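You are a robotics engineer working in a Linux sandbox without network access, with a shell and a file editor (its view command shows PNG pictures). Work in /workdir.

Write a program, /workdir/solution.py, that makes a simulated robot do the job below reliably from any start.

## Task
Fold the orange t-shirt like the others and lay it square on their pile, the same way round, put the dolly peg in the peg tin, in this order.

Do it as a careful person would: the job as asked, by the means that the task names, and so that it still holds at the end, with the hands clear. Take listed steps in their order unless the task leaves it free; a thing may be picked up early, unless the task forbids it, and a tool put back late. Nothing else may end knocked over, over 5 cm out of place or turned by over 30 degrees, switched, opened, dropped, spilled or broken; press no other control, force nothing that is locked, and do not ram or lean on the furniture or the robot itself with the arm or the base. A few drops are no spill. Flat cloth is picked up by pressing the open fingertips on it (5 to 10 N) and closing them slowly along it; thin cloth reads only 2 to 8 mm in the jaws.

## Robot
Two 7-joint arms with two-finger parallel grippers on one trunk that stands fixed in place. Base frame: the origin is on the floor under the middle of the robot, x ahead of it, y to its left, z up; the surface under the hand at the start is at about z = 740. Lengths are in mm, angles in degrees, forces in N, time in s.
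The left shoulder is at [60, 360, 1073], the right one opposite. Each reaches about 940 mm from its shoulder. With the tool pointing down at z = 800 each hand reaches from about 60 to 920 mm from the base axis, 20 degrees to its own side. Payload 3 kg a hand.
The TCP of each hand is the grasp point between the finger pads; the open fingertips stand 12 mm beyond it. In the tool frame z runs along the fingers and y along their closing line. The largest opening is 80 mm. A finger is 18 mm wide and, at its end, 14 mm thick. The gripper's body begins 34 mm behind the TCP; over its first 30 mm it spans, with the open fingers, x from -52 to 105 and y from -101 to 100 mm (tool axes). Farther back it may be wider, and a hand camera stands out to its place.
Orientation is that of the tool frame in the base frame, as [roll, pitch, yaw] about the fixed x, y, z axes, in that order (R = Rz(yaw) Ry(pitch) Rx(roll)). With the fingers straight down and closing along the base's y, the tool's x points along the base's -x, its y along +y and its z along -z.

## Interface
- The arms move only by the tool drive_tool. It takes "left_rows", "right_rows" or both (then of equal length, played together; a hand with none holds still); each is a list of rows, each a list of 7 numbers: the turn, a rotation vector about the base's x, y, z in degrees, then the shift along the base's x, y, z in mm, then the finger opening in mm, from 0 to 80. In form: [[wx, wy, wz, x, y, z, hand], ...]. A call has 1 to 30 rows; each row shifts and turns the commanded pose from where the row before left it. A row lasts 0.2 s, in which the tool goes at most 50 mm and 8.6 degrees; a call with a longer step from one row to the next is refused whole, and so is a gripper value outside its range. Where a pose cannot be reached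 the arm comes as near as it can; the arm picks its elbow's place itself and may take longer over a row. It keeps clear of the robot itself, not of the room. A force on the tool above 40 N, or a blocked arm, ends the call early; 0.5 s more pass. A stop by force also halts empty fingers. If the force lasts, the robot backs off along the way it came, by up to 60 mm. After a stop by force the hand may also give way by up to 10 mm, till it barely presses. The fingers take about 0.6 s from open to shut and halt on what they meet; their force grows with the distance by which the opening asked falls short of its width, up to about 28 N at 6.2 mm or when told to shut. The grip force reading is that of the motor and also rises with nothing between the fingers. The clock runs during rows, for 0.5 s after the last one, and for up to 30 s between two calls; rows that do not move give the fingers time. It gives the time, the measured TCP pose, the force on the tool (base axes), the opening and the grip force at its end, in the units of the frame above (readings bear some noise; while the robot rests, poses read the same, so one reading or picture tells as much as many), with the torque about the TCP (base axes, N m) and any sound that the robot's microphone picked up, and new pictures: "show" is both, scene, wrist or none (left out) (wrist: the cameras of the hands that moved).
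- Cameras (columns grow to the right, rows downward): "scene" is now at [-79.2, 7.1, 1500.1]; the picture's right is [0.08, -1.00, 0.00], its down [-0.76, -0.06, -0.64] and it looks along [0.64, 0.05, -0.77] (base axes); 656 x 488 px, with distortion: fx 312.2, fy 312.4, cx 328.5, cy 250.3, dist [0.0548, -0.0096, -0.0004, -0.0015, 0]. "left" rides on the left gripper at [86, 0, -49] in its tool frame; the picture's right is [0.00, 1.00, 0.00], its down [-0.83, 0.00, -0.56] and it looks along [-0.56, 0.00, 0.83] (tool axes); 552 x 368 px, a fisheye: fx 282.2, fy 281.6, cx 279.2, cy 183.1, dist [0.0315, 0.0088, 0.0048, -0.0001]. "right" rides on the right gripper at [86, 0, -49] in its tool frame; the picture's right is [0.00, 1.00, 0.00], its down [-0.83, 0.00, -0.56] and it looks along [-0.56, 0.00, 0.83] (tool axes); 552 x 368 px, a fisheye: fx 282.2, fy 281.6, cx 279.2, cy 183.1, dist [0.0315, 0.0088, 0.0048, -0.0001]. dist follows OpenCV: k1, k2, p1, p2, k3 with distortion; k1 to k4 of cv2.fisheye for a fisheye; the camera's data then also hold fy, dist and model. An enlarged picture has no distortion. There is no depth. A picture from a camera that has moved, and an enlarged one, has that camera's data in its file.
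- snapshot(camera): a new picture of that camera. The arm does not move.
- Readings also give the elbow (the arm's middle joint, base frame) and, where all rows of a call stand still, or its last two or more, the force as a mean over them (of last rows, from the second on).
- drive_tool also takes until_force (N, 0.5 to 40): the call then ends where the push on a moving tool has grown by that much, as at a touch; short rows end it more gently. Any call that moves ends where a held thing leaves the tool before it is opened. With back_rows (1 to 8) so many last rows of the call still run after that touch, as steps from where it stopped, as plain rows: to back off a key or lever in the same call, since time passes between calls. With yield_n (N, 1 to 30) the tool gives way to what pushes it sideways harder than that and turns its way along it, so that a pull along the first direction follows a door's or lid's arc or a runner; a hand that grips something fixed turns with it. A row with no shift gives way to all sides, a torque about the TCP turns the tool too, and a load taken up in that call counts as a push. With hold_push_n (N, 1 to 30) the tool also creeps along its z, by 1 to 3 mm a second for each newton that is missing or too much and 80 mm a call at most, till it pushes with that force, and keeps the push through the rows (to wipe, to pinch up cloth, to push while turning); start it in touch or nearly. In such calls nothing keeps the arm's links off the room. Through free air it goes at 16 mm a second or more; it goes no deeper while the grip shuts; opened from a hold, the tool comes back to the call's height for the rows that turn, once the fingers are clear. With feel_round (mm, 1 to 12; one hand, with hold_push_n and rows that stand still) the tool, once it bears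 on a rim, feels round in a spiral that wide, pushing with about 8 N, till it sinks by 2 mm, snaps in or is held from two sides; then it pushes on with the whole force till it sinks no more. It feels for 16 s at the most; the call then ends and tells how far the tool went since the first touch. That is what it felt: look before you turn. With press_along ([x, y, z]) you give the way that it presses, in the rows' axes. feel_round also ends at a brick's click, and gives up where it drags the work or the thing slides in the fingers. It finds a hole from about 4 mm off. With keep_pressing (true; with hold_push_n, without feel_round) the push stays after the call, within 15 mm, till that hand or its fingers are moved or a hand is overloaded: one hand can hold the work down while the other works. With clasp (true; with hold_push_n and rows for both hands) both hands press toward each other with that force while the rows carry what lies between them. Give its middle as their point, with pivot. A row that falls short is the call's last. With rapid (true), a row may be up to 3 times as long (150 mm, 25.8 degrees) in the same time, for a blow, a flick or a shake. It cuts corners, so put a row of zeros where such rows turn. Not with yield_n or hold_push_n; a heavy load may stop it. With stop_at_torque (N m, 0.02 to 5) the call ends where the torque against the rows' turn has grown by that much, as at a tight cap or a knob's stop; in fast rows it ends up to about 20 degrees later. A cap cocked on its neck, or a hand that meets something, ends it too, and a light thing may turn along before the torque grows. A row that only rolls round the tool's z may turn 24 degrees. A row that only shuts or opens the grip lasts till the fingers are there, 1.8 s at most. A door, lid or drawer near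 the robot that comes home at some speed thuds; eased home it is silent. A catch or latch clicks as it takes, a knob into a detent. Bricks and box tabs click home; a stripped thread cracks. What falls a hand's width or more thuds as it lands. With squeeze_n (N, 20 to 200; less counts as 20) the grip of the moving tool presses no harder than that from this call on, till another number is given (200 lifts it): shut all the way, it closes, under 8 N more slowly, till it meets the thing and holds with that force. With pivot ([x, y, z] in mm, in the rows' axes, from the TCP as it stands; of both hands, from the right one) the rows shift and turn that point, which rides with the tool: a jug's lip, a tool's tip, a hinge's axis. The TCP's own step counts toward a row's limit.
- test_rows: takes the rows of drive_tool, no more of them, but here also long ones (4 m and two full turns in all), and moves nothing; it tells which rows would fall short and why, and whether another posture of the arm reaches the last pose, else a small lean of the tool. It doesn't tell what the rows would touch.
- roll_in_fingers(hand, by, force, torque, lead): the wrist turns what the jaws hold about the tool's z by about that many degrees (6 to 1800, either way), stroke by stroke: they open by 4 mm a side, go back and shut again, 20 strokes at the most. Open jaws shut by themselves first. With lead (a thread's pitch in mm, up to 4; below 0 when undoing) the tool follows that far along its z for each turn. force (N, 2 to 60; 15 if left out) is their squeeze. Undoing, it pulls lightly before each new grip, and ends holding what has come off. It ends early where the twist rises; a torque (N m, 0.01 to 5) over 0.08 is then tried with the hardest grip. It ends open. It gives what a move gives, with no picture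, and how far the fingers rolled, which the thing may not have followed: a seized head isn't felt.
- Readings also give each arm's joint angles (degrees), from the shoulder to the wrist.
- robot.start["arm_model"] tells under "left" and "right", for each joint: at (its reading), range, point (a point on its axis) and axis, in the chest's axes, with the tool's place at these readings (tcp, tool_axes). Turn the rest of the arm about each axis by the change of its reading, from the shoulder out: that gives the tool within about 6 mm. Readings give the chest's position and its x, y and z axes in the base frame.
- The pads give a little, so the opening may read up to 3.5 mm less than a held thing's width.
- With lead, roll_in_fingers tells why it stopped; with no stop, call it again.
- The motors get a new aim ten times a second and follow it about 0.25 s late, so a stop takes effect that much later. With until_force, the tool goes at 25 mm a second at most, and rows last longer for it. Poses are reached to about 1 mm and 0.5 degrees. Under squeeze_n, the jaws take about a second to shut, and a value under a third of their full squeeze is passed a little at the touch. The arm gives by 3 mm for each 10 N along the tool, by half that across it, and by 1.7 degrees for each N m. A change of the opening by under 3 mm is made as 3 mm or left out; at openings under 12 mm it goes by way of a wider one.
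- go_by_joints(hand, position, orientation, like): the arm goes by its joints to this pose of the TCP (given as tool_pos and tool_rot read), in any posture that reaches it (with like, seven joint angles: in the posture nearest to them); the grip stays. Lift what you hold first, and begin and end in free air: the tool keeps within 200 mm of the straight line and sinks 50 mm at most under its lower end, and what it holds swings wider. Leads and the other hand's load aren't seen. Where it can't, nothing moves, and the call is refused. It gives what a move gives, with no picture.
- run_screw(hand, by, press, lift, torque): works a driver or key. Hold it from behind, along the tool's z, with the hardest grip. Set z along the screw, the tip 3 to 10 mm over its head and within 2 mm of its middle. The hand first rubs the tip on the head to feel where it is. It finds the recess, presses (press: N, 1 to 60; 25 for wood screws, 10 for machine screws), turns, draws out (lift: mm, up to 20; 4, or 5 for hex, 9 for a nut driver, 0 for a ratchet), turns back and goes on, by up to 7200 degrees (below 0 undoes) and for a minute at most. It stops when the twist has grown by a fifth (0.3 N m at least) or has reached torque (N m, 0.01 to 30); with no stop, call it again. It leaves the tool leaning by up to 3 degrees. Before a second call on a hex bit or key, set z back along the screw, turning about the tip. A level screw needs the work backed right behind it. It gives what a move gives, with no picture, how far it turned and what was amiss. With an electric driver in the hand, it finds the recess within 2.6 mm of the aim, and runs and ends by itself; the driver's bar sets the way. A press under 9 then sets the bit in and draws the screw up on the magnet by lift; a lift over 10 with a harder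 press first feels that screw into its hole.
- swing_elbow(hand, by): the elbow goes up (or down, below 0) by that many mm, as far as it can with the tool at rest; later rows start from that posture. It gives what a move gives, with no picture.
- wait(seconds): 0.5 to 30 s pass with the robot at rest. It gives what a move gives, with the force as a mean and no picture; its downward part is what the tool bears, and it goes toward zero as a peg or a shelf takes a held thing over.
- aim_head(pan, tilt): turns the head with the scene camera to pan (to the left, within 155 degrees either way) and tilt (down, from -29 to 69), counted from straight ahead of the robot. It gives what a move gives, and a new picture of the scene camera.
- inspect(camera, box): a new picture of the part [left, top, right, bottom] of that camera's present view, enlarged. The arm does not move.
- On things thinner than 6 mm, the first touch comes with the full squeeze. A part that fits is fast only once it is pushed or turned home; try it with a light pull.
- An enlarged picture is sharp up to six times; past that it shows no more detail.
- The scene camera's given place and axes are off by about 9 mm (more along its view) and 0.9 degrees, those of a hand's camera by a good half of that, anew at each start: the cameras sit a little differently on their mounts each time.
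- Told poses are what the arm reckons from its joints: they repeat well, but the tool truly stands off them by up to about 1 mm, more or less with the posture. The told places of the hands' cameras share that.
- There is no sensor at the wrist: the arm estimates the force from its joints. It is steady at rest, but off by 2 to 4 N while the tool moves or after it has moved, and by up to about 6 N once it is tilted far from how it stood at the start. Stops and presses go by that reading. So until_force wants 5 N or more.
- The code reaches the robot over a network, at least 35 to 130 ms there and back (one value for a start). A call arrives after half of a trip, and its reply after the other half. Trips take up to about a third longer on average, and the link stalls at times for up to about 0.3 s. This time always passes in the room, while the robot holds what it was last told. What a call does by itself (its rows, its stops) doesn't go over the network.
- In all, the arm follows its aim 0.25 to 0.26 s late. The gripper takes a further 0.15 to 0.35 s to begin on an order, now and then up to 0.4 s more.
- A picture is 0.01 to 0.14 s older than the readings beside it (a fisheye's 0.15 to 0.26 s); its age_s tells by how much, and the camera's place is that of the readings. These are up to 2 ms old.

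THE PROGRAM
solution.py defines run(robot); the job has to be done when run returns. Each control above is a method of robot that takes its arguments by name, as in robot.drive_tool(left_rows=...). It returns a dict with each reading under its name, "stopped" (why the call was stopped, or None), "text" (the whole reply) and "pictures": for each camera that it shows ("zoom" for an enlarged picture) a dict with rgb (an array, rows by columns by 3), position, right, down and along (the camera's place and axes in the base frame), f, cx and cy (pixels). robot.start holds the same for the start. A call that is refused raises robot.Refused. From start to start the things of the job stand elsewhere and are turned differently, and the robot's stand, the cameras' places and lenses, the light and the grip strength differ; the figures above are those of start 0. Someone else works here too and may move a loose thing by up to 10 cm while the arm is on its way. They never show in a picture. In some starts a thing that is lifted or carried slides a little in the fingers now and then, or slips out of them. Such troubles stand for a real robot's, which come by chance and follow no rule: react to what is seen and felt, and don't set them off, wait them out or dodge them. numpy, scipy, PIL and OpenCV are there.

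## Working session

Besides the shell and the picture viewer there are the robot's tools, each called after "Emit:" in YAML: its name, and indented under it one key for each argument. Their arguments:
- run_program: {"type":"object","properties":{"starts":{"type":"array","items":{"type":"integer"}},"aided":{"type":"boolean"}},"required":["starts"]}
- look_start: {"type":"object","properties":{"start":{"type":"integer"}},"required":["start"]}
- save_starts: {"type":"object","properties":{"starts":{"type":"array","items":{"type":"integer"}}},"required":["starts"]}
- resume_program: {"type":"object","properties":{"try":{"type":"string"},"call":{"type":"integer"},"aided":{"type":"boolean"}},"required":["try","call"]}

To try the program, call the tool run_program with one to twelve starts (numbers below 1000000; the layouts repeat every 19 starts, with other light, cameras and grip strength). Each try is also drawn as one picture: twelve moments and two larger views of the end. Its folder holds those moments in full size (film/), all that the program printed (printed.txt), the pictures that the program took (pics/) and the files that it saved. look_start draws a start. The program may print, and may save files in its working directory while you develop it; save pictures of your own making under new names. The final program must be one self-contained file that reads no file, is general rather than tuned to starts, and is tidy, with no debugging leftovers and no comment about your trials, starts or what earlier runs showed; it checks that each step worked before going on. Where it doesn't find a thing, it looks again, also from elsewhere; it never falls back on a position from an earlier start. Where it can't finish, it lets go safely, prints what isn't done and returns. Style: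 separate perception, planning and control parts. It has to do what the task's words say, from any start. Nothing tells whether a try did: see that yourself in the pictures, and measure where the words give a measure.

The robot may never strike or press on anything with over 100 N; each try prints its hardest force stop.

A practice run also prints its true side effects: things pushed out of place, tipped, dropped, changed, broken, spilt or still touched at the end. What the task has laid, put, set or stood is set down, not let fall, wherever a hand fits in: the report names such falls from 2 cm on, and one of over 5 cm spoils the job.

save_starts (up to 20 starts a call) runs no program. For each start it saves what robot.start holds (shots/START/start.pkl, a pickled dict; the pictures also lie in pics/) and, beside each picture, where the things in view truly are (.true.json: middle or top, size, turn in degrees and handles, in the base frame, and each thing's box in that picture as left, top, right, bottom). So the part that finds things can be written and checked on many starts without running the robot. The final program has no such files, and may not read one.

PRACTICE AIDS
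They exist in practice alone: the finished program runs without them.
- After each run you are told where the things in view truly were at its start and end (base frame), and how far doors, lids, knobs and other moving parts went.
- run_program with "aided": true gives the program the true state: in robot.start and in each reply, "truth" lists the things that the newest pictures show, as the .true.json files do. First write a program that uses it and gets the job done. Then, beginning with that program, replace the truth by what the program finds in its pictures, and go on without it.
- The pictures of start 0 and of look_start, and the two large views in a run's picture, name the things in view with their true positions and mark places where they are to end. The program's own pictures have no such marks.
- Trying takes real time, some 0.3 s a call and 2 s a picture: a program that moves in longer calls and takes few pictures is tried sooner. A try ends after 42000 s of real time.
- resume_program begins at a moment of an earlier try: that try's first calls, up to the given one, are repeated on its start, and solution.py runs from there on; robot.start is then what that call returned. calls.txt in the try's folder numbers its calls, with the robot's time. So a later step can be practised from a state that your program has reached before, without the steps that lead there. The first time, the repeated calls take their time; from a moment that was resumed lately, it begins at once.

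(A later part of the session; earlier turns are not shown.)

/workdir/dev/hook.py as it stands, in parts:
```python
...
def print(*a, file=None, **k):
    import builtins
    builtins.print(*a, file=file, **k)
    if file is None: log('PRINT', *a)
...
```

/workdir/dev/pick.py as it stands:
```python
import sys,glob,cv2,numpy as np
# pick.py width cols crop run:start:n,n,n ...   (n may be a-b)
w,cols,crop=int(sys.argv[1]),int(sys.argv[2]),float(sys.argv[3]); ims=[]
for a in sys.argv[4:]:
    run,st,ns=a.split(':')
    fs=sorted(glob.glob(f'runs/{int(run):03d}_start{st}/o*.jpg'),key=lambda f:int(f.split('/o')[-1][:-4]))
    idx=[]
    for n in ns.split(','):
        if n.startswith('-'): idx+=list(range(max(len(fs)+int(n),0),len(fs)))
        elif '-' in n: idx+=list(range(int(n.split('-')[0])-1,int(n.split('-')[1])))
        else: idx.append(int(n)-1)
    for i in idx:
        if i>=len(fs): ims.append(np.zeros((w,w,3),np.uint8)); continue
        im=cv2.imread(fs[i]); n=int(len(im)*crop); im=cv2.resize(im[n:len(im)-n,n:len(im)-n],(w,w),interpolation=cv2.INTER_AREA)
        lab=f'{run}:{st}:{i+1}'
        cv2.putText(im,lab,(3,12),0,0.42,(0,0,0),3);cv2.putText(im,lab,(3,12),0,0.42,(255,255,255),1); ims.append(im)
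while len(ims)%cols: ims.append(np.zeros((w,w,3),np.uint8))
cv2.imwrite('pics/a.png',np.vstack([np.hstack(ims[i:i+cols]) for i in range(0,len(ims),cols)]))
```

View /workdir/pics/a.png

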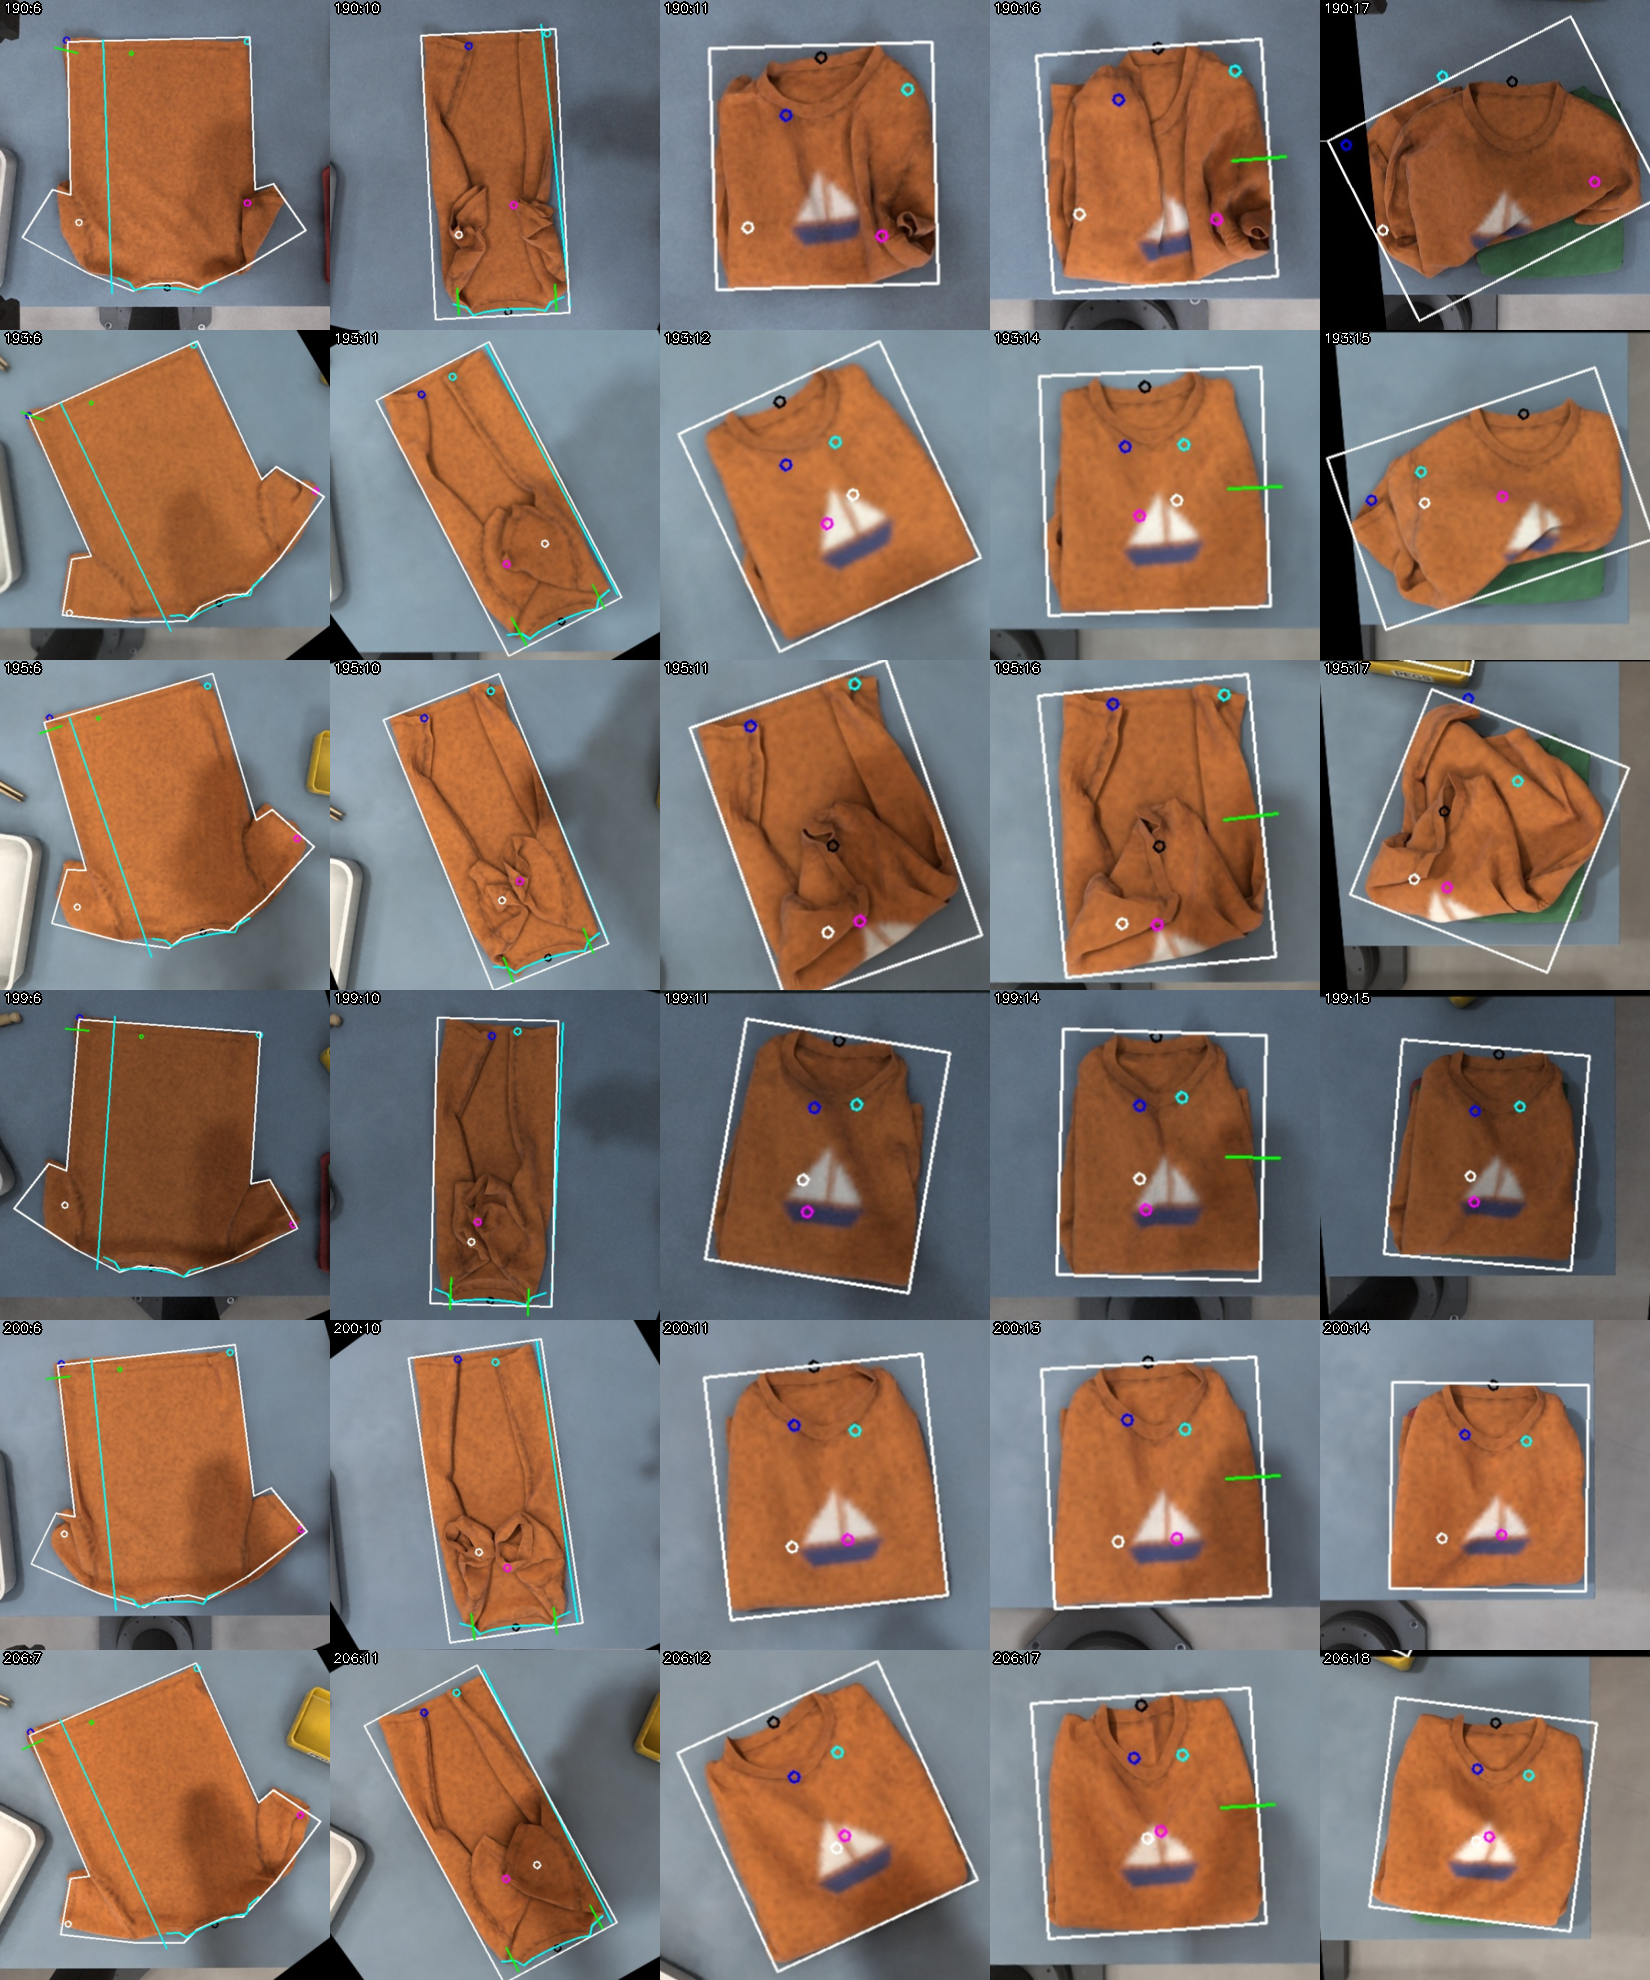

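```bash
cd /workdir && python dev/pick.py 420 3 0.1 29:190:1 29:193:1 29:195:1 29:199:1 29:200:1 29:206:1; cp pics/a.png pics/b.png; grep -n "LOOK\|STRIP\|PACKAGE\|STACKED\|SLAB\|SIDES" runs/029_start200/log.txt | cut -c1-220; cat runs/029_start200/printed.txt; tail -3 runs/029_start200/log.txt
```

```text
9:LOOK 1 call 19 [[537, 368, 746], [529, 343, 746], [588, 267, 745], [469, 420, 745]] [578, 402, 745] 0.25 818.0
10:  SLAB [536, -414] 2.4 [217, 179] 0.908
14:LOOK 2 call 23 [[537, 368, 746], [529, 343, 746], [588, 267, 745], [469, 420, 745]] [578, 402, 745] 0.25 818.0
23:LOOK 3 call 35 [[669, 25, 770], [623, 13, 742], [511, -16, 741], [651, 54, 741]] [681, -71, 741] 0.3 799.0
30:LOOK 4 call 43 [[666, 75, 742], [584, -159, 745], [582, -360, 956], [610, -60, 741]] [554, -274, 742] 0.34 969.0
40:LOOK 5 call 56 [[794, 245, 756], [615, 8, 761], [835, -255, 757], [532, 88, 742]] [616, -146, 742] 0.63 788.0
54:LOOK 6 call 70 [[829, 138, 745], [848, -148, 755], [548, -269, 749], [540, 133, 741]] [429, -46, 744] 0.9 772.0
58:  SIDES [419, -48] 5.7 [[153, 190, 148, 152, 156], [192, 237, 156, 156, 153]] ([404, 156], [407, 47])
66:LOOK 7 call 82 [[841, 25, 757], [850, -146, 755], [548, -269, 749], [545, 133, 741]] [433, -42, 743] 0.83 776.0
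68:  SIDES [424, -41] 5.1 [[147, 185, 154, 102, 95], [197, 241, 159, 157, 153]] ([124, 185], [124, 20])
75:LOOK 8 call 90 [[838, 23, 757], [850, -146, 755], [548, -269, 749], [552, -3, 764]] [432, -43, 742] 0.74 786.0
77:  SIDES [425, -45] 5.6 [[84, 91, 99, 101, 94], [197, 239, 158, 156, 153]] None
78:  SIDES [425, -45] 5.7 [[84, 90, 99, 101, 94], [198, 239, 158, 157, 154]] ([391, -149], [403, -47])
86:LOOK 9 call 100 [[844, 34, 758], [837, -24, 754], [586, -253, 749], [554, -5, 763]] [436, -52, 742] 0.65 786.0
88:  SIDES [429, -53] 8.1 [[84, 92, 100, 100, 93], [168, 222, 173, 101, 95]] ([132, -222], [132, 17])
99:LOOK 10 call 113 [[844, 34, 758], [840, -23, 754], [528, -41, 768], [552, 2, 763]] [438, -54, 742] 0.54 791.0
101:  SIDES [434, -54] 8.3 [[85, 93, 101, 101, 94], [81, 93, 100, 100, 94]] None
102:  SLAB [645, -23] 8.3 [435, 202] 0.884
103:STRIP
111:LOOK 11 call 125 [[863, 35, 756], [858, -24, 753], [752, -17, 747], [745, 37, 745]] [920, 16, 743] 0.29 782.0
112:  SLAB [803, 4] 6.3 [236, 212] 0.855
113:PACKAGE
115:LOOK 12 call 128 [[863, 35, 756], [858, -24, 753], [752, -17, 747], [745, 37, 745]] [920, 16, 743] 0.29 782.0
116:  SLAB [537, -413] 2.3 [217, 178] 0.909
125:LOOK 13 call 136 [[585, -91, 755], [576, -147, 753], [470, -139, 745], [467, -82, 745]] [641, -111, 742] 0.3 782.0
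126:  SLAB [524, -118] 3.3 [232, 209] 0.857
134:LOOK 14 call 146 [[599, -390, 793], [592, -457, 795], [490, -430, 788], [486, -365, 787]] [653, -421, 783] 0.3 822.0
135:  SLAB [542, -416] -0.7 [225, 215] 0.864
136:STACKED
137:  SLAB [890, -405] 161.6 [145, 139] 0.786
139:LOOK 15 call 149 [[599, -390, 793], [592, -457, 795], [490, -430, 788], [486, -365, 787]] [653, -421, 783] 0.3 822.0
140:  SLAB [863, -400] 72.2 [130, 101] 0.969
142:LOOK 16 call 153 [[599, -390, 793], [592, -457, 795], [490, -430, 788], [486, -365, 787]] [653, -421, 783] 0.3 822.0
150:LOOK 17 call 164 [[599, -390, 793], [592, -457, 795], [490, -430, 788], [486, -365, 787]] [653, -421, 783] 0.3 822.0
151:  SLAB [863, -399] 72.0 [130, 101] 0.968
153:LOOK 18 call 168 [[599, -390, 793], [592, -457, 795], [490, -430, 788], [486, -365, 787]] [653, -421, 783] 0.3 822.0
161:LOOK 19 call 179 [[599, -390, 793], [592, -457, 795], [490, -430, 788], [486, -365, 787]] [653, -421, 783] 0.3 822.0
162:  SLAB [863, -399] 71.6 [131, 101] 0.960
t=379/1363 look.look.travel r[848, -344, 1000, 105, -6, 23] f[1, 0, 2] w80.0 g0 
LOOK 19 call 179 [[599, -390, 793], [592, -457, 795], [490, -430, 788], [486, -365, 787]] [653, -421, 783] 0.3 822.0
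  SLAB [863, -399] 71.6 [131, 101] 0.960
```

View /workdir/pics/b.png

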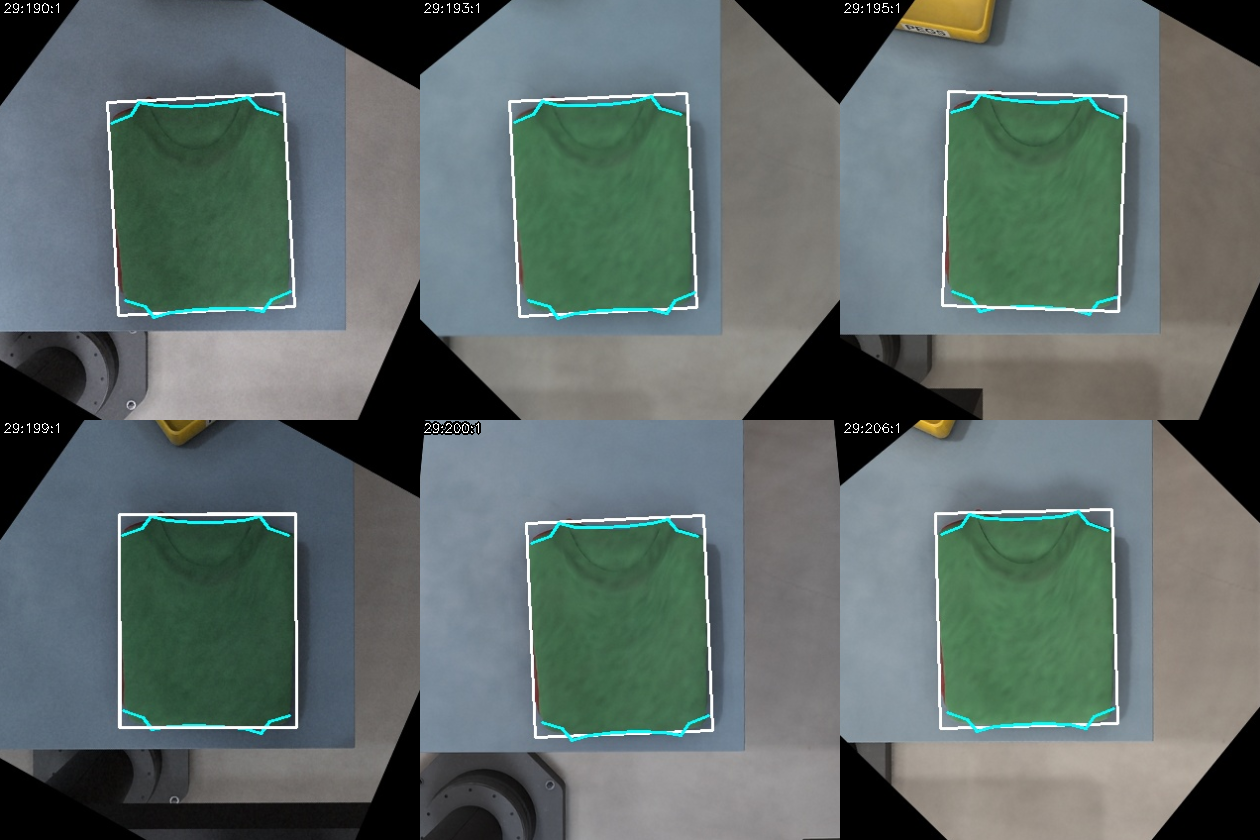

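View /workdir/runs/029_start200/film.png

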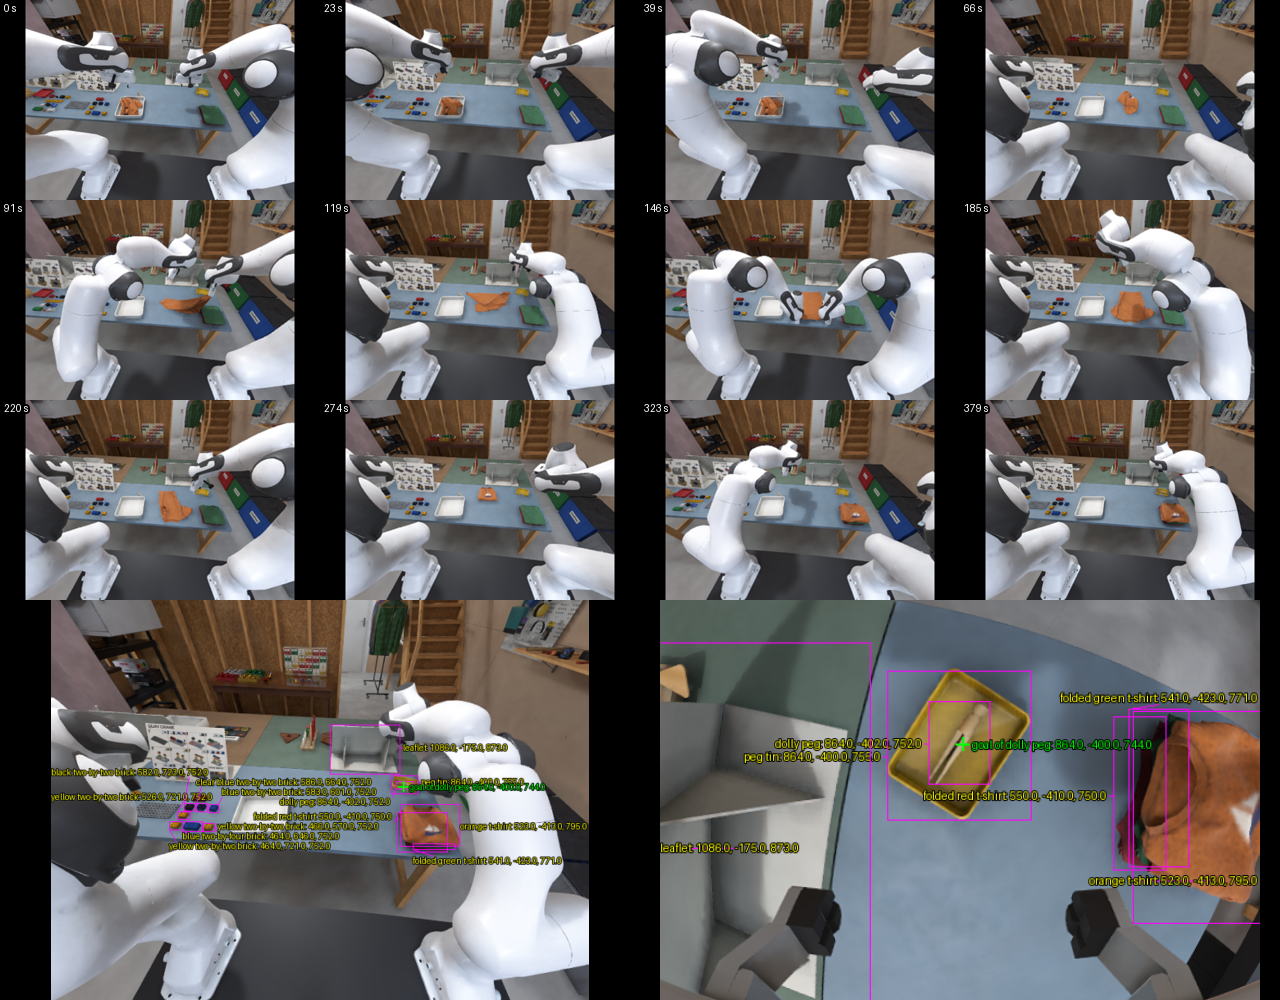

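```bash
cd /workdir && for s in 190 193 195 199 200 206; do echo == $s; grep -B4 "^STRIP\|^PACKAGE\|^STACKED" runs/029_start$s/log.txt | grep "LOOK\|SLAB\|SIDES" | sed 's/\[\[.*\]\] \[/[/' | cut -c1-150; grep "SIDES" runs/029_start$s/log.txt | tail -1; done; python - <<'E'
import pickle
o=pickle.load(open('runs/029_start200/o14.pkl','rb'))
for t in o['truth']: print(t)
E
```

```text
== 190
LOOK 10 call 112 [344, -41, 742] 0.53 787.0
  SIDES [342, -42] 5.9 [[93, 92, 95, 93, 92], [94, 85, 86, 104, 107]] None
  SLAB [553, -22] 2.9 [430, 204] 0.873
LOOK 11 call 124 [803, -11, 749] 0.3 804.0
  SLAB [697, -14] 1.5 [234, 216] 0.857
LOOK 17 call 169 [552, -353, 783] 0.4 826.0
  SLAB [458, -334] 27.1 [220, 298] 0.656
  SIDES [342, -42] 5.9 [[93, 92, 95, 93, 92], [94, 85, 86, 104, 107]] None
== 193
LOOK 11 call 120 [351, -389, 742] 0.53 779.0
  SIDES [347, -392] 27.9 [[87, 92, 94, 93, 93], [86, 95, 98, 95, 88]] None
  SLAB [537, -294] 27.4 [436, 193] 0.904
LOOK 12 call 135 [755, -171, 742] 0.3 783.0
  SLAB [664, -219] 24.9 [232, 215] 0.842
LOOK 15 call 156 [549, -719, 783] 0.34 827.0
  SLAB [456, -683] 18.8 [197, 308] 0.678
  SIDES [347, -392] 27.9 [[87, 92, 94, 93, 93], [86, 95, 98, 95, 88]] None
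== 195
LOOK 10 call 110 [365, -217, 742] 0.52 778.0
  SIDES [359, -220] 22.3 [[85, 92, 94, 95, 93], [86, 87, 91, 92, 89]] None
  SLAB [556, -138] 22.2 [442, 188] 0.903
LOOK 11 call 124 [607, -110, 762] 0.34 804.0
  SLAB [621, -113] 19.3 [283, 201] 0.838
LOOK 17 call 166 [414, -490, 806] 0.31 828.0
  SLAB [392, -539] 338.2 [241, 232] 0.715
  SIDES [359, -220] 22.3 [[85, 92, 94, 95, 93], [86, 87, 91, 92, 89]] None
== 199
LOOK 10 call 112 [301, 82, 742] 0.5 783.0
  SIDES [296, 83] -2.4 [[82, 86, 93, 96, 91], [79, 85, 88, 87, 87]] None
  SLAB [510, 76] -1.4 [433, 184] 0.895
LOOK 11 call 128 [776, 57, 742] 0.27 784.0
  SLAB [664, 68] -9.7 [237, 199] 0.832
LOOK 15 call 157 [510, -300, 784] 0.27 825.0
  SLAB [400, -287] 355.0 [234, 205] 0.817
  SIDES [296, 83] -2.4 [[82, 86, 93, 96, 91], [79, 85, 88, 87, 87]] None
== 200
LOOK 10 call 113 [438, -54, 742] 0.54 791.0
  SIDES [434, -54] 8.3 [[85, 93, 101, 101, 94], [81, 93, 100, 100, 94]] None
  SLAB [645, -23] 8.3 [435, 202] 0.884
LOOK 11 call 125 [920, 16, 743] 0.29 782.0
  SLAB [803, 4] 6.3 [236, 212] 0.855
LOOK 14 call 146 [653, -421, 783] 0.3 822.0
  SLAB [542, -416] -0.7 [225, 215] 0.864
  SIDES [434, -54] 8.3 [[85, 93, 101, 101, 94], [81, 93, 100, 100, 94]] None
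== 206
LOOK 11 call 124 [335, -338, 742] 0.54 773.0
  SIDES [332, -337] 27.0 [[89, 95, 100, 100, 92], [96, 96, 92, 87, 88]] None
  SLAB [523, -237] 28.5 [444, 194] 0.892
LOOK 12 call 136 [744, -113, 742] 0.3 781.0
  SLAB [653, -165] 24.6 [233, 214] 0.862
LOOK 18 call 180 [506, -678, 779] 0.3 822.0
  SLAB [406, -664] -7.1 [229, 221] 0.845
  SIDES [332, -337] 27.0 [[89, 95, 100, 100, 92], [96, 96, 92, 87, 88]] None
{'name': 'orange t-shirt', 'centre': [523.0, -413.0, 795.0], 'corners': [[436.0, -309.0, 800.0], [439.0, -515.0, 795.0], [639.0, -496.0, 782.0], [619.0, -324.0, 794.0]], 'top_z': 822.0, 'own_corners': [[599.0, -390.0, 793.0], [592.0, -457.0, 795.0], [490.0, -430.0, 788.0], [486.0, -365.0, 787.0]], 'lies_open': 0.3, 'neck': [653.0, -421.0, 783.0]}
{'name': 'dolly peg', 'centre': [760.0, 308.0, 748.0], 'size': [100.0, 16.0, 16.0], 'yaw': 47.0, 'tilt': 0, 'foot_top_z': [740.0, 756.0]}
{'name': 'peg tin', 'top': [864.0, -400.0, 744.0], 'size': [124.0, 94.0], 'yaw': -108.0}
{'name': 'folded green t-shirt', 'centre': [541.0, -423.0, 771.0], 'size': [189.0, 229.0, 21.0], 'yaw': -86.0, 'tilt': 0, 'foot_top_z': [761.0, 782.0]}
{'name': 'yellow two-by-two brick', 'centre': [466.0, 570.0, 752.0], 'size': [32.0, 32.0, 23.0], 'yaw': 94.0, 'tilt': 0, 'foot_top_z': [740.0, 763.0]}
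{'name': 'blue two-by-four brick', 'centre': [464.0, 646.0, 752.0], 'size': [64.0, 32.0, 23.0], 'yaw': -91.0, 'tilt': 0, 'foot_top_z': [740.0, 763.0]}
{'name': 'folded red t-shirt', 'centre': [550.0, -410.0, 750.0], 'size': [189.0, 229.0, 21.0], 'yaw': -91.0, 'tilt': 0, 'foot_top_z': [738.0, 762.0]}
{'name': 'yellow two-by-two brick', 'centre': [464.0, 721.0, 752.0], 'size': [32.0, 32.0, 23.0], 'yaw': 86.0, 'tilt': 0, 'foot_top_z': [740.0, 763.0]}
{'name': 'yellow two-by-two brick', 'centre': [526.0, 721.0, 752.0], 'size': [32.0, 32.0, 23.0], 'yaw': -92.0, 'tilt': 0, 'foot_top_z': [740.0, 763.0]}
{'name': 'blue two-by-two brick', 'centre': [583.0, 601.0, 752.0], 'size': [32.0, 32.0, 23.0], 'yaw': 87.0, 'tilt': 0, 'foot_top_z': [740.0, 763.0]}
{'name': 'clear blue two-by-two brick', 'centre': [586.0, 664.0, 752.0], 'size': [32.0, 32.0, 23.0], 'yaw': -94.0, 'tilt': 0, 'foot_top_z': [740.0, 763.0]}
{'name': 'black two-by-two brick', 'centre': [582.0, 723.0, 752.0], 'size': [32.0, 32.0, 23.0], 'yaw': 94.0, 'tilt': 0, 'foot_top_z': [740.0, 763.0]}
{'name': 'peg tin', 'centre': [864.0, -400.0, 755.0], 'size': [130.0, 100.0, 30.0], 'yaw': -108.0, 'tilt': 0, 'foot_top_z': [740.0, 770.0]}
```

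```bash
cd /workdir && python - <<'E'
import cv2,glob,numpy as np
ims=[]
for s in (199,200,206):
    fs=sorted(glob.glob(f'runs/029_start{s}/film/*'))
    print(fs[-4:])
E
python dev/pick.py 480 4 0.12 29:193:6-11 29:206:7-12
```

```text
['runs/029_start199/film/08_219s.png', 'runs/029_start199/film/09_277s.png', 'runs/029_start199/film/10_326s.png', 'runs/029_start199/film/11_384s.png']
['runs/029_start200/film/08_220s.png', 'runs/029_start200/film/09_274s.png', 'runs/029_start200/film/10_323s.png', 'runs/029_start200/film/11_379s.png']
['runs/029_start206/film/08_225s.png', 'runs/029_start206/film/09_283s.png', 'runs/029_start206/film/10_334s.png', 'runs/029_start206/film/11_400s.png']
```

View /workdir/pics/a.png

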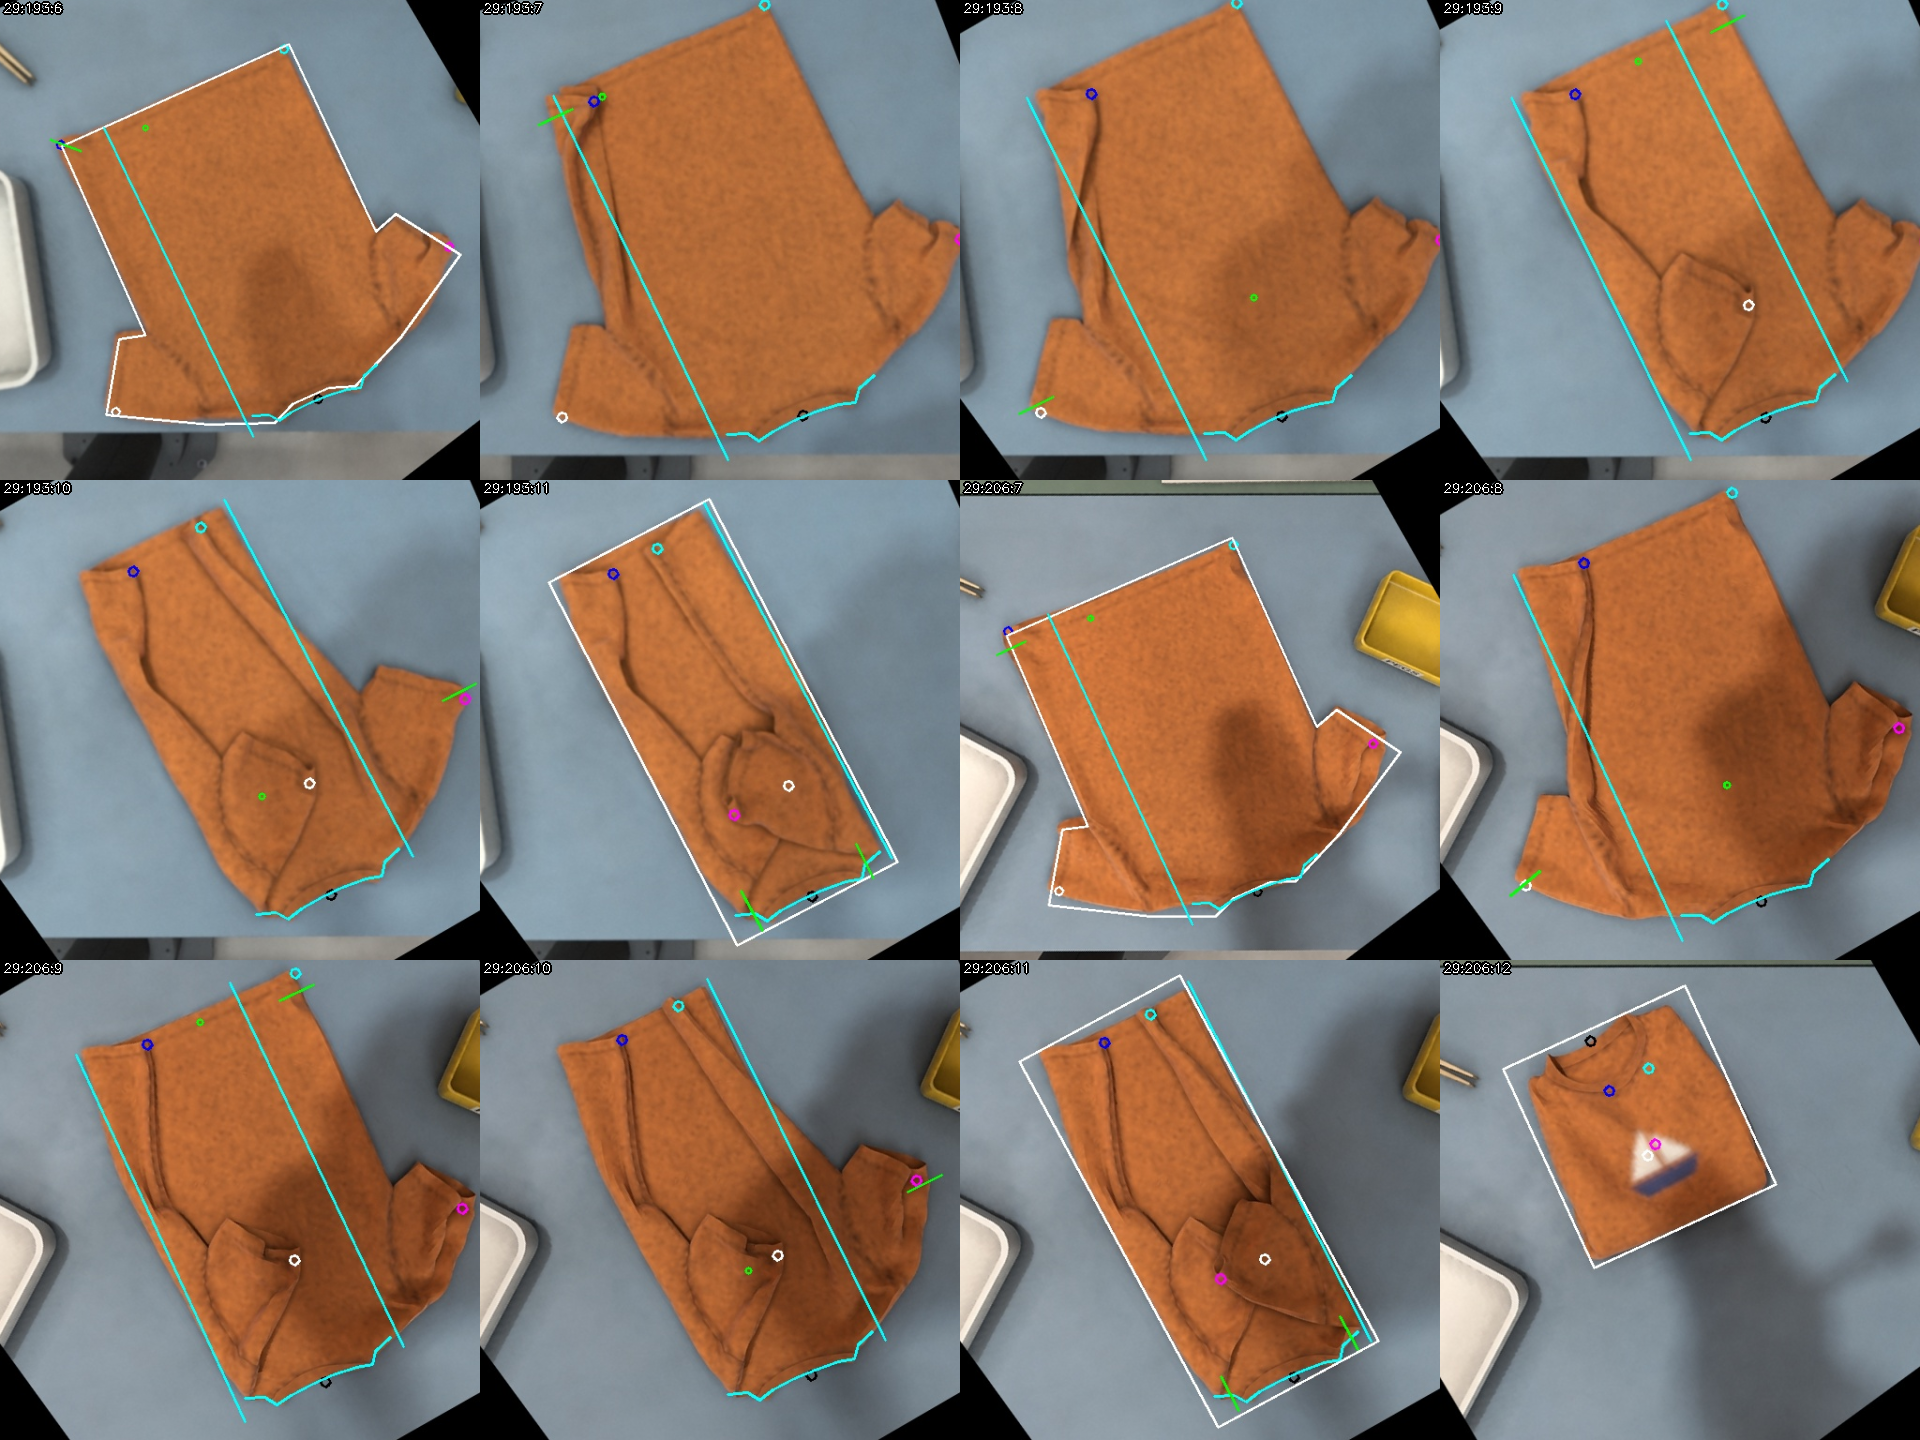

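```bash
cd /workdir && for s in 190 193 195 199 200 206; do echo == $s; sed -n '/^STRIP/,/^STACKED/p' runs/029_start$s/log.txt | grep -v "look\.\|LOOK\|rise\|COLLAR" | cut -c1-190 | sed 's/^t=[0-9]*\/[0-9]* //' | grep -v "release\|slide.travel"; done
```

```text
== 190
STRIP
pinch.pinch.travel l[360, 35, 761, -87, -1, 0] f[1, 0, 2] w40.3 g0 r[366, -112, 761, 93, -2, 0] f[-1, -1, 1] w40.0 g0 
pinch_both.pinch.pinch l[376, 36, 756, -87, -2, 0] f[-2, -1, 8] w3.8 g11 r[382, -112, 755, 93, -2, 0] f[-2, 0, 8] w2.6 g40 
halve.carry l[764, 63, 775, -87, -1, 0] f[0, -1, 2] w3.8 g10 r[770, -86, 776, 93, -2, 0] f[1, -1, -2] w2.6 g40 
  SLAB [697, -14] 1.5 [234, 216] 0.857
PACKAGE
  SLAB [440, -390] 3.1 [216, 178] 0.909
_run_module_as_main._run_code.slide r[698, -15, 764, 92, 0, 0] f[1, -2, 2] w80.0 g0 
slide r[424, -92, 757, 93, 0, 0] f[5, -1, 7] w80.0 g0 
  SLAB [483, -71] 4.4 [234, 218] 0.835
_run_module_as_main._run_code.slide r[483, -71, 763, 94, 0, 0] f[1, 1, 1] w80.0 g0 
slide r[424, -93, 760, 93, 0, 0] f[1, 0, 2] w80.0 g0 
  SLAB [482, -71] 4.3 [233, 218] 0.835
_run_module_as_main._run_code.slide r[482, -71, 763, 94, 0, 0] f[-1, 1, 1] w80.0 g0 
slide r[424, -94, 759, 93, 0, 0] f[1, 1, 0] w80.0 g0 
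  SLAB [471, -75] 4.1 [233, 218] 0.832
_run_module_as_main._run_code.slide r[471, -74, 761, 94, 0, 0] f[0, 2, 3] w80.0 g0 
slide r[425, -94, 759, 93, 0, 0] f[1, 2, 1] w80.0 g0 
  SLAB [435, -90] 4.2 [231, 218] 0.834
pinch.pinch.travel r[442, -188, 763, 4, 1, -5] f[0, -1, 2] w51.8 g0 
draw_up.pinch.pinch r[441, -166, 760, 4, 0, -5] f[0, -4, 8] w3.8 g15 
draw_up.carry r[444, -479, 809, 3, 0, 0] f[0, 1, 2] w3.8 g15 
  SLAB [458, -334] 27.1 [220, 298] 0.656
STACKED
== 193
STRIP
pinch.pinch.travel l[332, -327, 761, -63, -7, 10] f[0, 0, 1] w39.8 g0 r[389, -445, 761, 118, 4, -11] f[-1, -1, 1] w40.0 g0 
pinch_both.pinch.pinch l[347, -322, 758, -62, -7, 10] f[0, -2, 7] w0.0 g31 r[401, -437, 757, 117, 4, -11] f[-3, -2, 9] w4.1 g35 
pinch.pinch.travel l[339, -324, 762, -63, -7, 10] f[0, 0, 2] w40.0 g0 
pinch_both.pinch.pinch l[353, -319, 758, -63, -7, 10] f[-1, -2, 8] w3.0 g10 
halve.carry l[705, -128, 776, -63, -7, 10] f[0, 0, 0] w2.5 g9 r[754, -247, 777, 118, 4, -11] f[-1, -1, 2] w4.1 g34 
  SLAB [664, -219] 24.9 [232, 215] 0.842
PACKAGE
  SLAB [444, -721] 2.4 [216, 179] 0.912
_run_module_as_main._run_code.slide r[663, -220, 763, 115, 0, 0] f[0, -1, 2] w79.6 g0 
slide r[432, -424, 759, 92, 0, 0] f[1, 1, 6] w79.6 g0 
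  SLAB [438, -423] 2.2 [232, 215] 0.836
pinch.pinch.travel r[441, -522, 764, 2, 0, -5] f[-1, 0, 1] w51.5 g0 
draw_up.pinch.pinch r[442, -499, 760, 2, 0, -5] f[-1, -4, 7] w4.6 g13 
draw_up.carry r[447, -809, 810, 2, 0, 0] f[-1, -1, 1] w4.4 g12 
  SLAB [456, -683] 18.8 [197, 308] 0.678
STACKED
== 195
STRIP
pinch.pinch.travel l[346, -156, 881, -68, -4, 5] f[0, 1, 1] w40.3 g0 r[390, -278, 868, 112, -1, -1] f[-2, 0, 1] w40.0 g0 
  SHORT left [-1, 0, 120, 0, 0, 0] [86, 23, -25, 123, 16, 31, -17] gap 6 ['left hand out of reach, approached as far as the arm can: row 3 (row 3: the arm would meet the other arm; short by 
  SHORT right [0, 0, 106, 0, 0, 0] [84, -42, -85, 162, -67, 45, -53] gap 6 ['left hand out of reach, approached as far as the arm can: row 3 (row 3: the arm would meet the other arm; short b
pinch.travel.arrive l[348, -157, 761, -68, -4, 5] f[0, 1, 1] w40.3 g0 r[391, -277, 761, 112, -1, -1] f[-1, 0, -1] w40.0 g0 
pinch_both.pinch.pinch l[362, -152, 756, -68, -4, 5] f[-3, 0, 7] w6.8 g3 r[406, -272, 756, 112, -1, 0] f[-1, 0, 6] w7.1 g3 
halve.carry l[425, -126, 843, -68, -4, 5] f[-2, 0, 1] w0.0 g17 r[469, -246, 843, 112, -1, -1] f[0, 1, 0] w2.8 g32 stopped in row 4 (left hand): the held thing left the tool; the co
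PRINT Setback: stopped in row 4 (left hand): the held thing left the tool; the commanded pose is now the measured one
__exit__.trying.let_go r[630, -132, 771, 112, 0, 0] f[-1, -2, 3] w2.8 g32 
  SLAB [621, -113] 19.3 [283, 201] 0.838
PACKAGE
  SLAB [395, -561] 178.7 [217, 178] 0.912
  SLAB [395, -561] 358.7 [217, 178] 0.912
_run_module_as_main._run_code.slide r[620, -114, 760, 109, 0, 0] f[-1, 0, 2] w79.9 g0 
slide r[403, -272, 759, 89, 0, 0] f[1, 3, 8] w79.7 g0 
  SLAB [413, -260] 7.7 [275, 205] 0.828
_run_module_as_main._run_code.slide r[412, -260, 764, 98, 0, 0] f[-1, 1, 2] w79.9 g0 
slide r[402, -272, 764, 89, 0, 0] f[0, 0, -1] w79.8 g0 
  SLAB [412, -261] 7.4 [277, 204] 0.828
_run_module_as_main._run_code.slide r[411, -261, 762, 98, 0, 0] f[0, 0, -1] w79.9 g0 
slide r[403, -272, 760, 88, 0, 0] f[2, 0, 3] w79.7 g0 
  SLAB [405, -264] 5.9 [275, 204] 0.831
_run_module_as_main._run_code.slide r[405, -264, 764, 96, 0, 0] f[1, 2, 2] w79.8 g0 
slide r[402, -272, 764, 89, 0, 0] f[0, 0, 2] w79.8 g0 
  SLAB [405, -265] 5.7 [275, 204] 0.833
pinch.pinch.travel r[414, -356, 764, 6, 0, -5] f[0, 1, -2] w51.8 g0 
draw_up.pinch.pinch r[412, -334, 756, 6, 0, -5] f[1, -2, 8] w4.0 g7 
draw_up.carry r[394, -643, 810, -1, 0, 0] f[-1, 1, 1] w3.8 g7 
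  SLAB [392, -539] 338.2 [241, 232] 0.715
STACKED
== 199
STRIP
pinch.pinch.travel l[307, 143, 761, -91, -1, 0] f[0, 0, 0] w39.5 g0 r[299, 25, 761, 88, -2, 0] f[1, 1, 1] w39.9 g0 
pinch_both.pinch.pinch l[324, 141, 757, -91, -2, 0] f[-2, 0, 7] w0.0 g6 r[314, 25, 756, 89, -2, 0] f[-2, 0, 6] w2.3 g25 
pinch.pinch.travel l[316, 142, 761, -92, -2, 0] f[1, 1, 0] w39.9 g0 
pinch_both.pinch.pinch l[332, 142, 757, -91, -2, 0] f[-2, 0, 6] w4.6 g27 
halve.carry l[732, 125, 803, -91, -2, 0] f[1, 0, -2] w4.2 g27 r[728, 6, 775, 89, -1, 0] f[1, 2, 1] w2.3 g25 
  SHORT left [-14, 1, 25, 0, 0, 0] [-25, 74, 65, 83, -71, 67, -41] gap -50 ['left hand out of reach, approached as far as the arm can: row 15 (row 15: the arm would meet the other arm; short
halve.carry.arrive l[741, 125, 788, -92, -2, 0] f[0, 0, -2] w4.2 g27 r[729, 8, 778, 89, -1, 0] f[-1, 2, -1] w2.3 g25 
  SHORT left [-5, 0, 10, 0, 0, 0] [-23, 76, 63, 80, -71, 66, -42] gap -57 ['left hand out of reach, approached as far as the arm can: row 1 (row 1: the arm would meet the other arm; short by
  SHORT left [-17, 1, -67, 0, 0, 0] [-22, 76, 63, 77, -71, 67, -43] gap -59 ['left hand out of reach, approached as far as the arm can: row 1 (row 1: the arm would meet the other arm; short 
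  SHORT right [-12, 0, -63, 0, 0, 0] [25, 64, 6, 61, -8, 54, -57] gap -59 ['left hand out of reach, approached as far as the arm can: row 1 (row 1: the arm would meet the other arm; short by
  SLAB [664, 68] -9.7 [237, 199] 0.832
PACKAGE
  SLAB [391, -287] 180.0 [216, 177] 0.915
  SLAB [391, -287] 360.0 [216, 177] 0.915
_run_module_as_main._run_code.slide r[664, 68, 762, 80, 0, 0] f[0, -1, 3] w80.2 g0 
slide r[393, 2, 760, 90, 0, 0] f[1, 2, 6] w80.2 g0 
  SLAB [394, 3] -2.1 [238, 198] 0.821
_run_module_as_main._run_code.slide r[394, 3, 764, 88, 0, 0] f[2, 1, 2] w80.2 g0 
slide r[392, 1, 763, 90, 0, 0] f[2, 1, 2] w80.2 g0 
  SLAB [392, 3] -1.5 [238, 197] 0.824
pinch.pinch.travel r[390, -84, 764, -2, 0, -5] f[0, 0, 0] w52.1 g0 
draw_up.pinch.pinch r[391, -62, 759, -2, 0, -5] f[1, -3, 6] w6.8 g13 
draw_up.carry r[391, -365, 810, 0, 0, 0] f[0, 1, 1] w6.5 g12 
  SLAB [400, -287] 355.0 [234, 205] 0.817
STACKED
== 200
STRIP
pinch.pinch.travel l[439, 12, 760, -82, -2, 0] f[0, 1, 2] w40.5 g0 r[448, -114, 760, 99, -1, 0] f[0, 1, 2] w39.7 g0 
pinch_both.pinch.pinch l[456, 14, 757, -82, -1, 0] f[-1, -1, 6] w3.2 g18 r[464, -111, 756, 99, -2, -1] f[0, 0, 6] w6.7 g3 
halve.carry l[865, 74, 790, -82, -22, 7] f[1, 1, 1] w3.0 g18 r[874, -51, 803, 98, -30, -11] f[0, 0, 1] w3.0 g21 
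  SLAB [803, 4] 6.3 [236, 212] 0.855
PACKAGE
  SLAB [537, -413] 2.3 [217, 178] 0.909
_run_module_as_main._run_code.slide r[803, 5, 772, 96, -14, -7] f[0, 2, 7] w79.4 g0 
slide r[528, -118, 760, 92, 0, 0] f[2, 1, 3] w79.8 g0 
  SHORT right [3, 0, -12, 0, 0, 0] [25, 31, 2, 130, -3, 19, -63] gap 501 []
  SLAB [524, -118] 3.3 [232, 209] 0.857
pinch.pinch.travel r[530, -213, 764, 4, 0, -5] f[0, 0, 2] w52.1 g0 
draw_up.pinch.pinch r[529, -190, 760, 3, 0, -5] f[1, -2, 8] w7.8 g9 
draw_up.carry r[540, -497, 810, 3, 0, 0] f[0, 0, 2] w7.2 g7 
  SLAB [542, -416] -0.7 [225, 215] 0.864
STACKED
== 206
STRIP
pinch.pinch.travel l[318, -270, 761, -62, -7, 10] f[-2, 0, 1] w40.0 g0 r[382, -398, 761, 118, 4, -12] f[-1, 0, 2] w39.6 g0 
pinch_both.pinch.pinch l[332, -264, 758, -62, -7, 10] f[-1, 0, 6] w2.4 g34 r[395, -390, 758, 119, 4, -12] f[-2, -1, 7] w4.0 g10 
halve.carry l[692, -73, 774, -62, -7, 10] f[-1, 2, 2] w2.4 g34 r[755, -199, 776, 119, 4, -11] f[-2, 1, 2] w3.7 g8 
  REFUSED go_by_joints it found no way there; nothing moved
travel.swing.swing l[300, 601, 1061, -45, 0, 0] f[0, 1, -2] w25.3 g0 
  SLAB [653, -165] 24.6 [233, 214] 0.862
PACKAGE
  SLAB [387, -661] 1.6 [217, 179] 0.909
_run_module_as_main._run_code.slide r[652, -165, 764, 115, 0, 0] f[0, 0, 1] w79.9 g0 
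slide r[379, -366, 758, 92, 0, 0] f[2, 1, 5] w79.9 g0 
  SLAB [402, -356] 4.5 [229, 212] 0.846
_run_module_as_main._run_code.slide r[402, -355, 764, 95, 0, 0] f[0, -1, 1] w79.9 g0 
slide r[379, -365, 763, 91, 0, 0] f[0, 0, 0] w79.9 g0 
  SLAB [402, -356] 4.6 [229, 213] 0.844
_run_module_as_main._run_code.slide r[402, -356, 764, 94, 0, 0] f[0, 0, 2] w79.9 g0 
slide r[378, -365, 763, 92, -1, 0] f[0, -1, 1] w79.9 g0 
  SLAB [402, -356] 4.6 [229, 212] 0.844
_run_module_as_main._run_code.slide r[402, -356, 763, 95, 0, 0] f[-1, 0, 1] w79.9 g0 
slide r[379, -365, 762, 91, 0, 0] f[0, 0, -1] w79.9 g0 
  SLAB [402, -357] 4.1 [229, 212] 0.845
pinch.pinch.travel r[408, -452, 764, 4, 0, -5] f[-1, -1, 1] w51.7 g0 
draw_up.pinch.pinch r[408, -430, 760, 4, 0, -5] f[-1, -3, 6] w6.8 g19 
draw_up.carry r[390, -748, 810, 2, 0, 0] f[-1, -2, 2] w6.6 g18 
  SLAB [406, -664] -7.1 [229, 221] 0.845
STACKED
```

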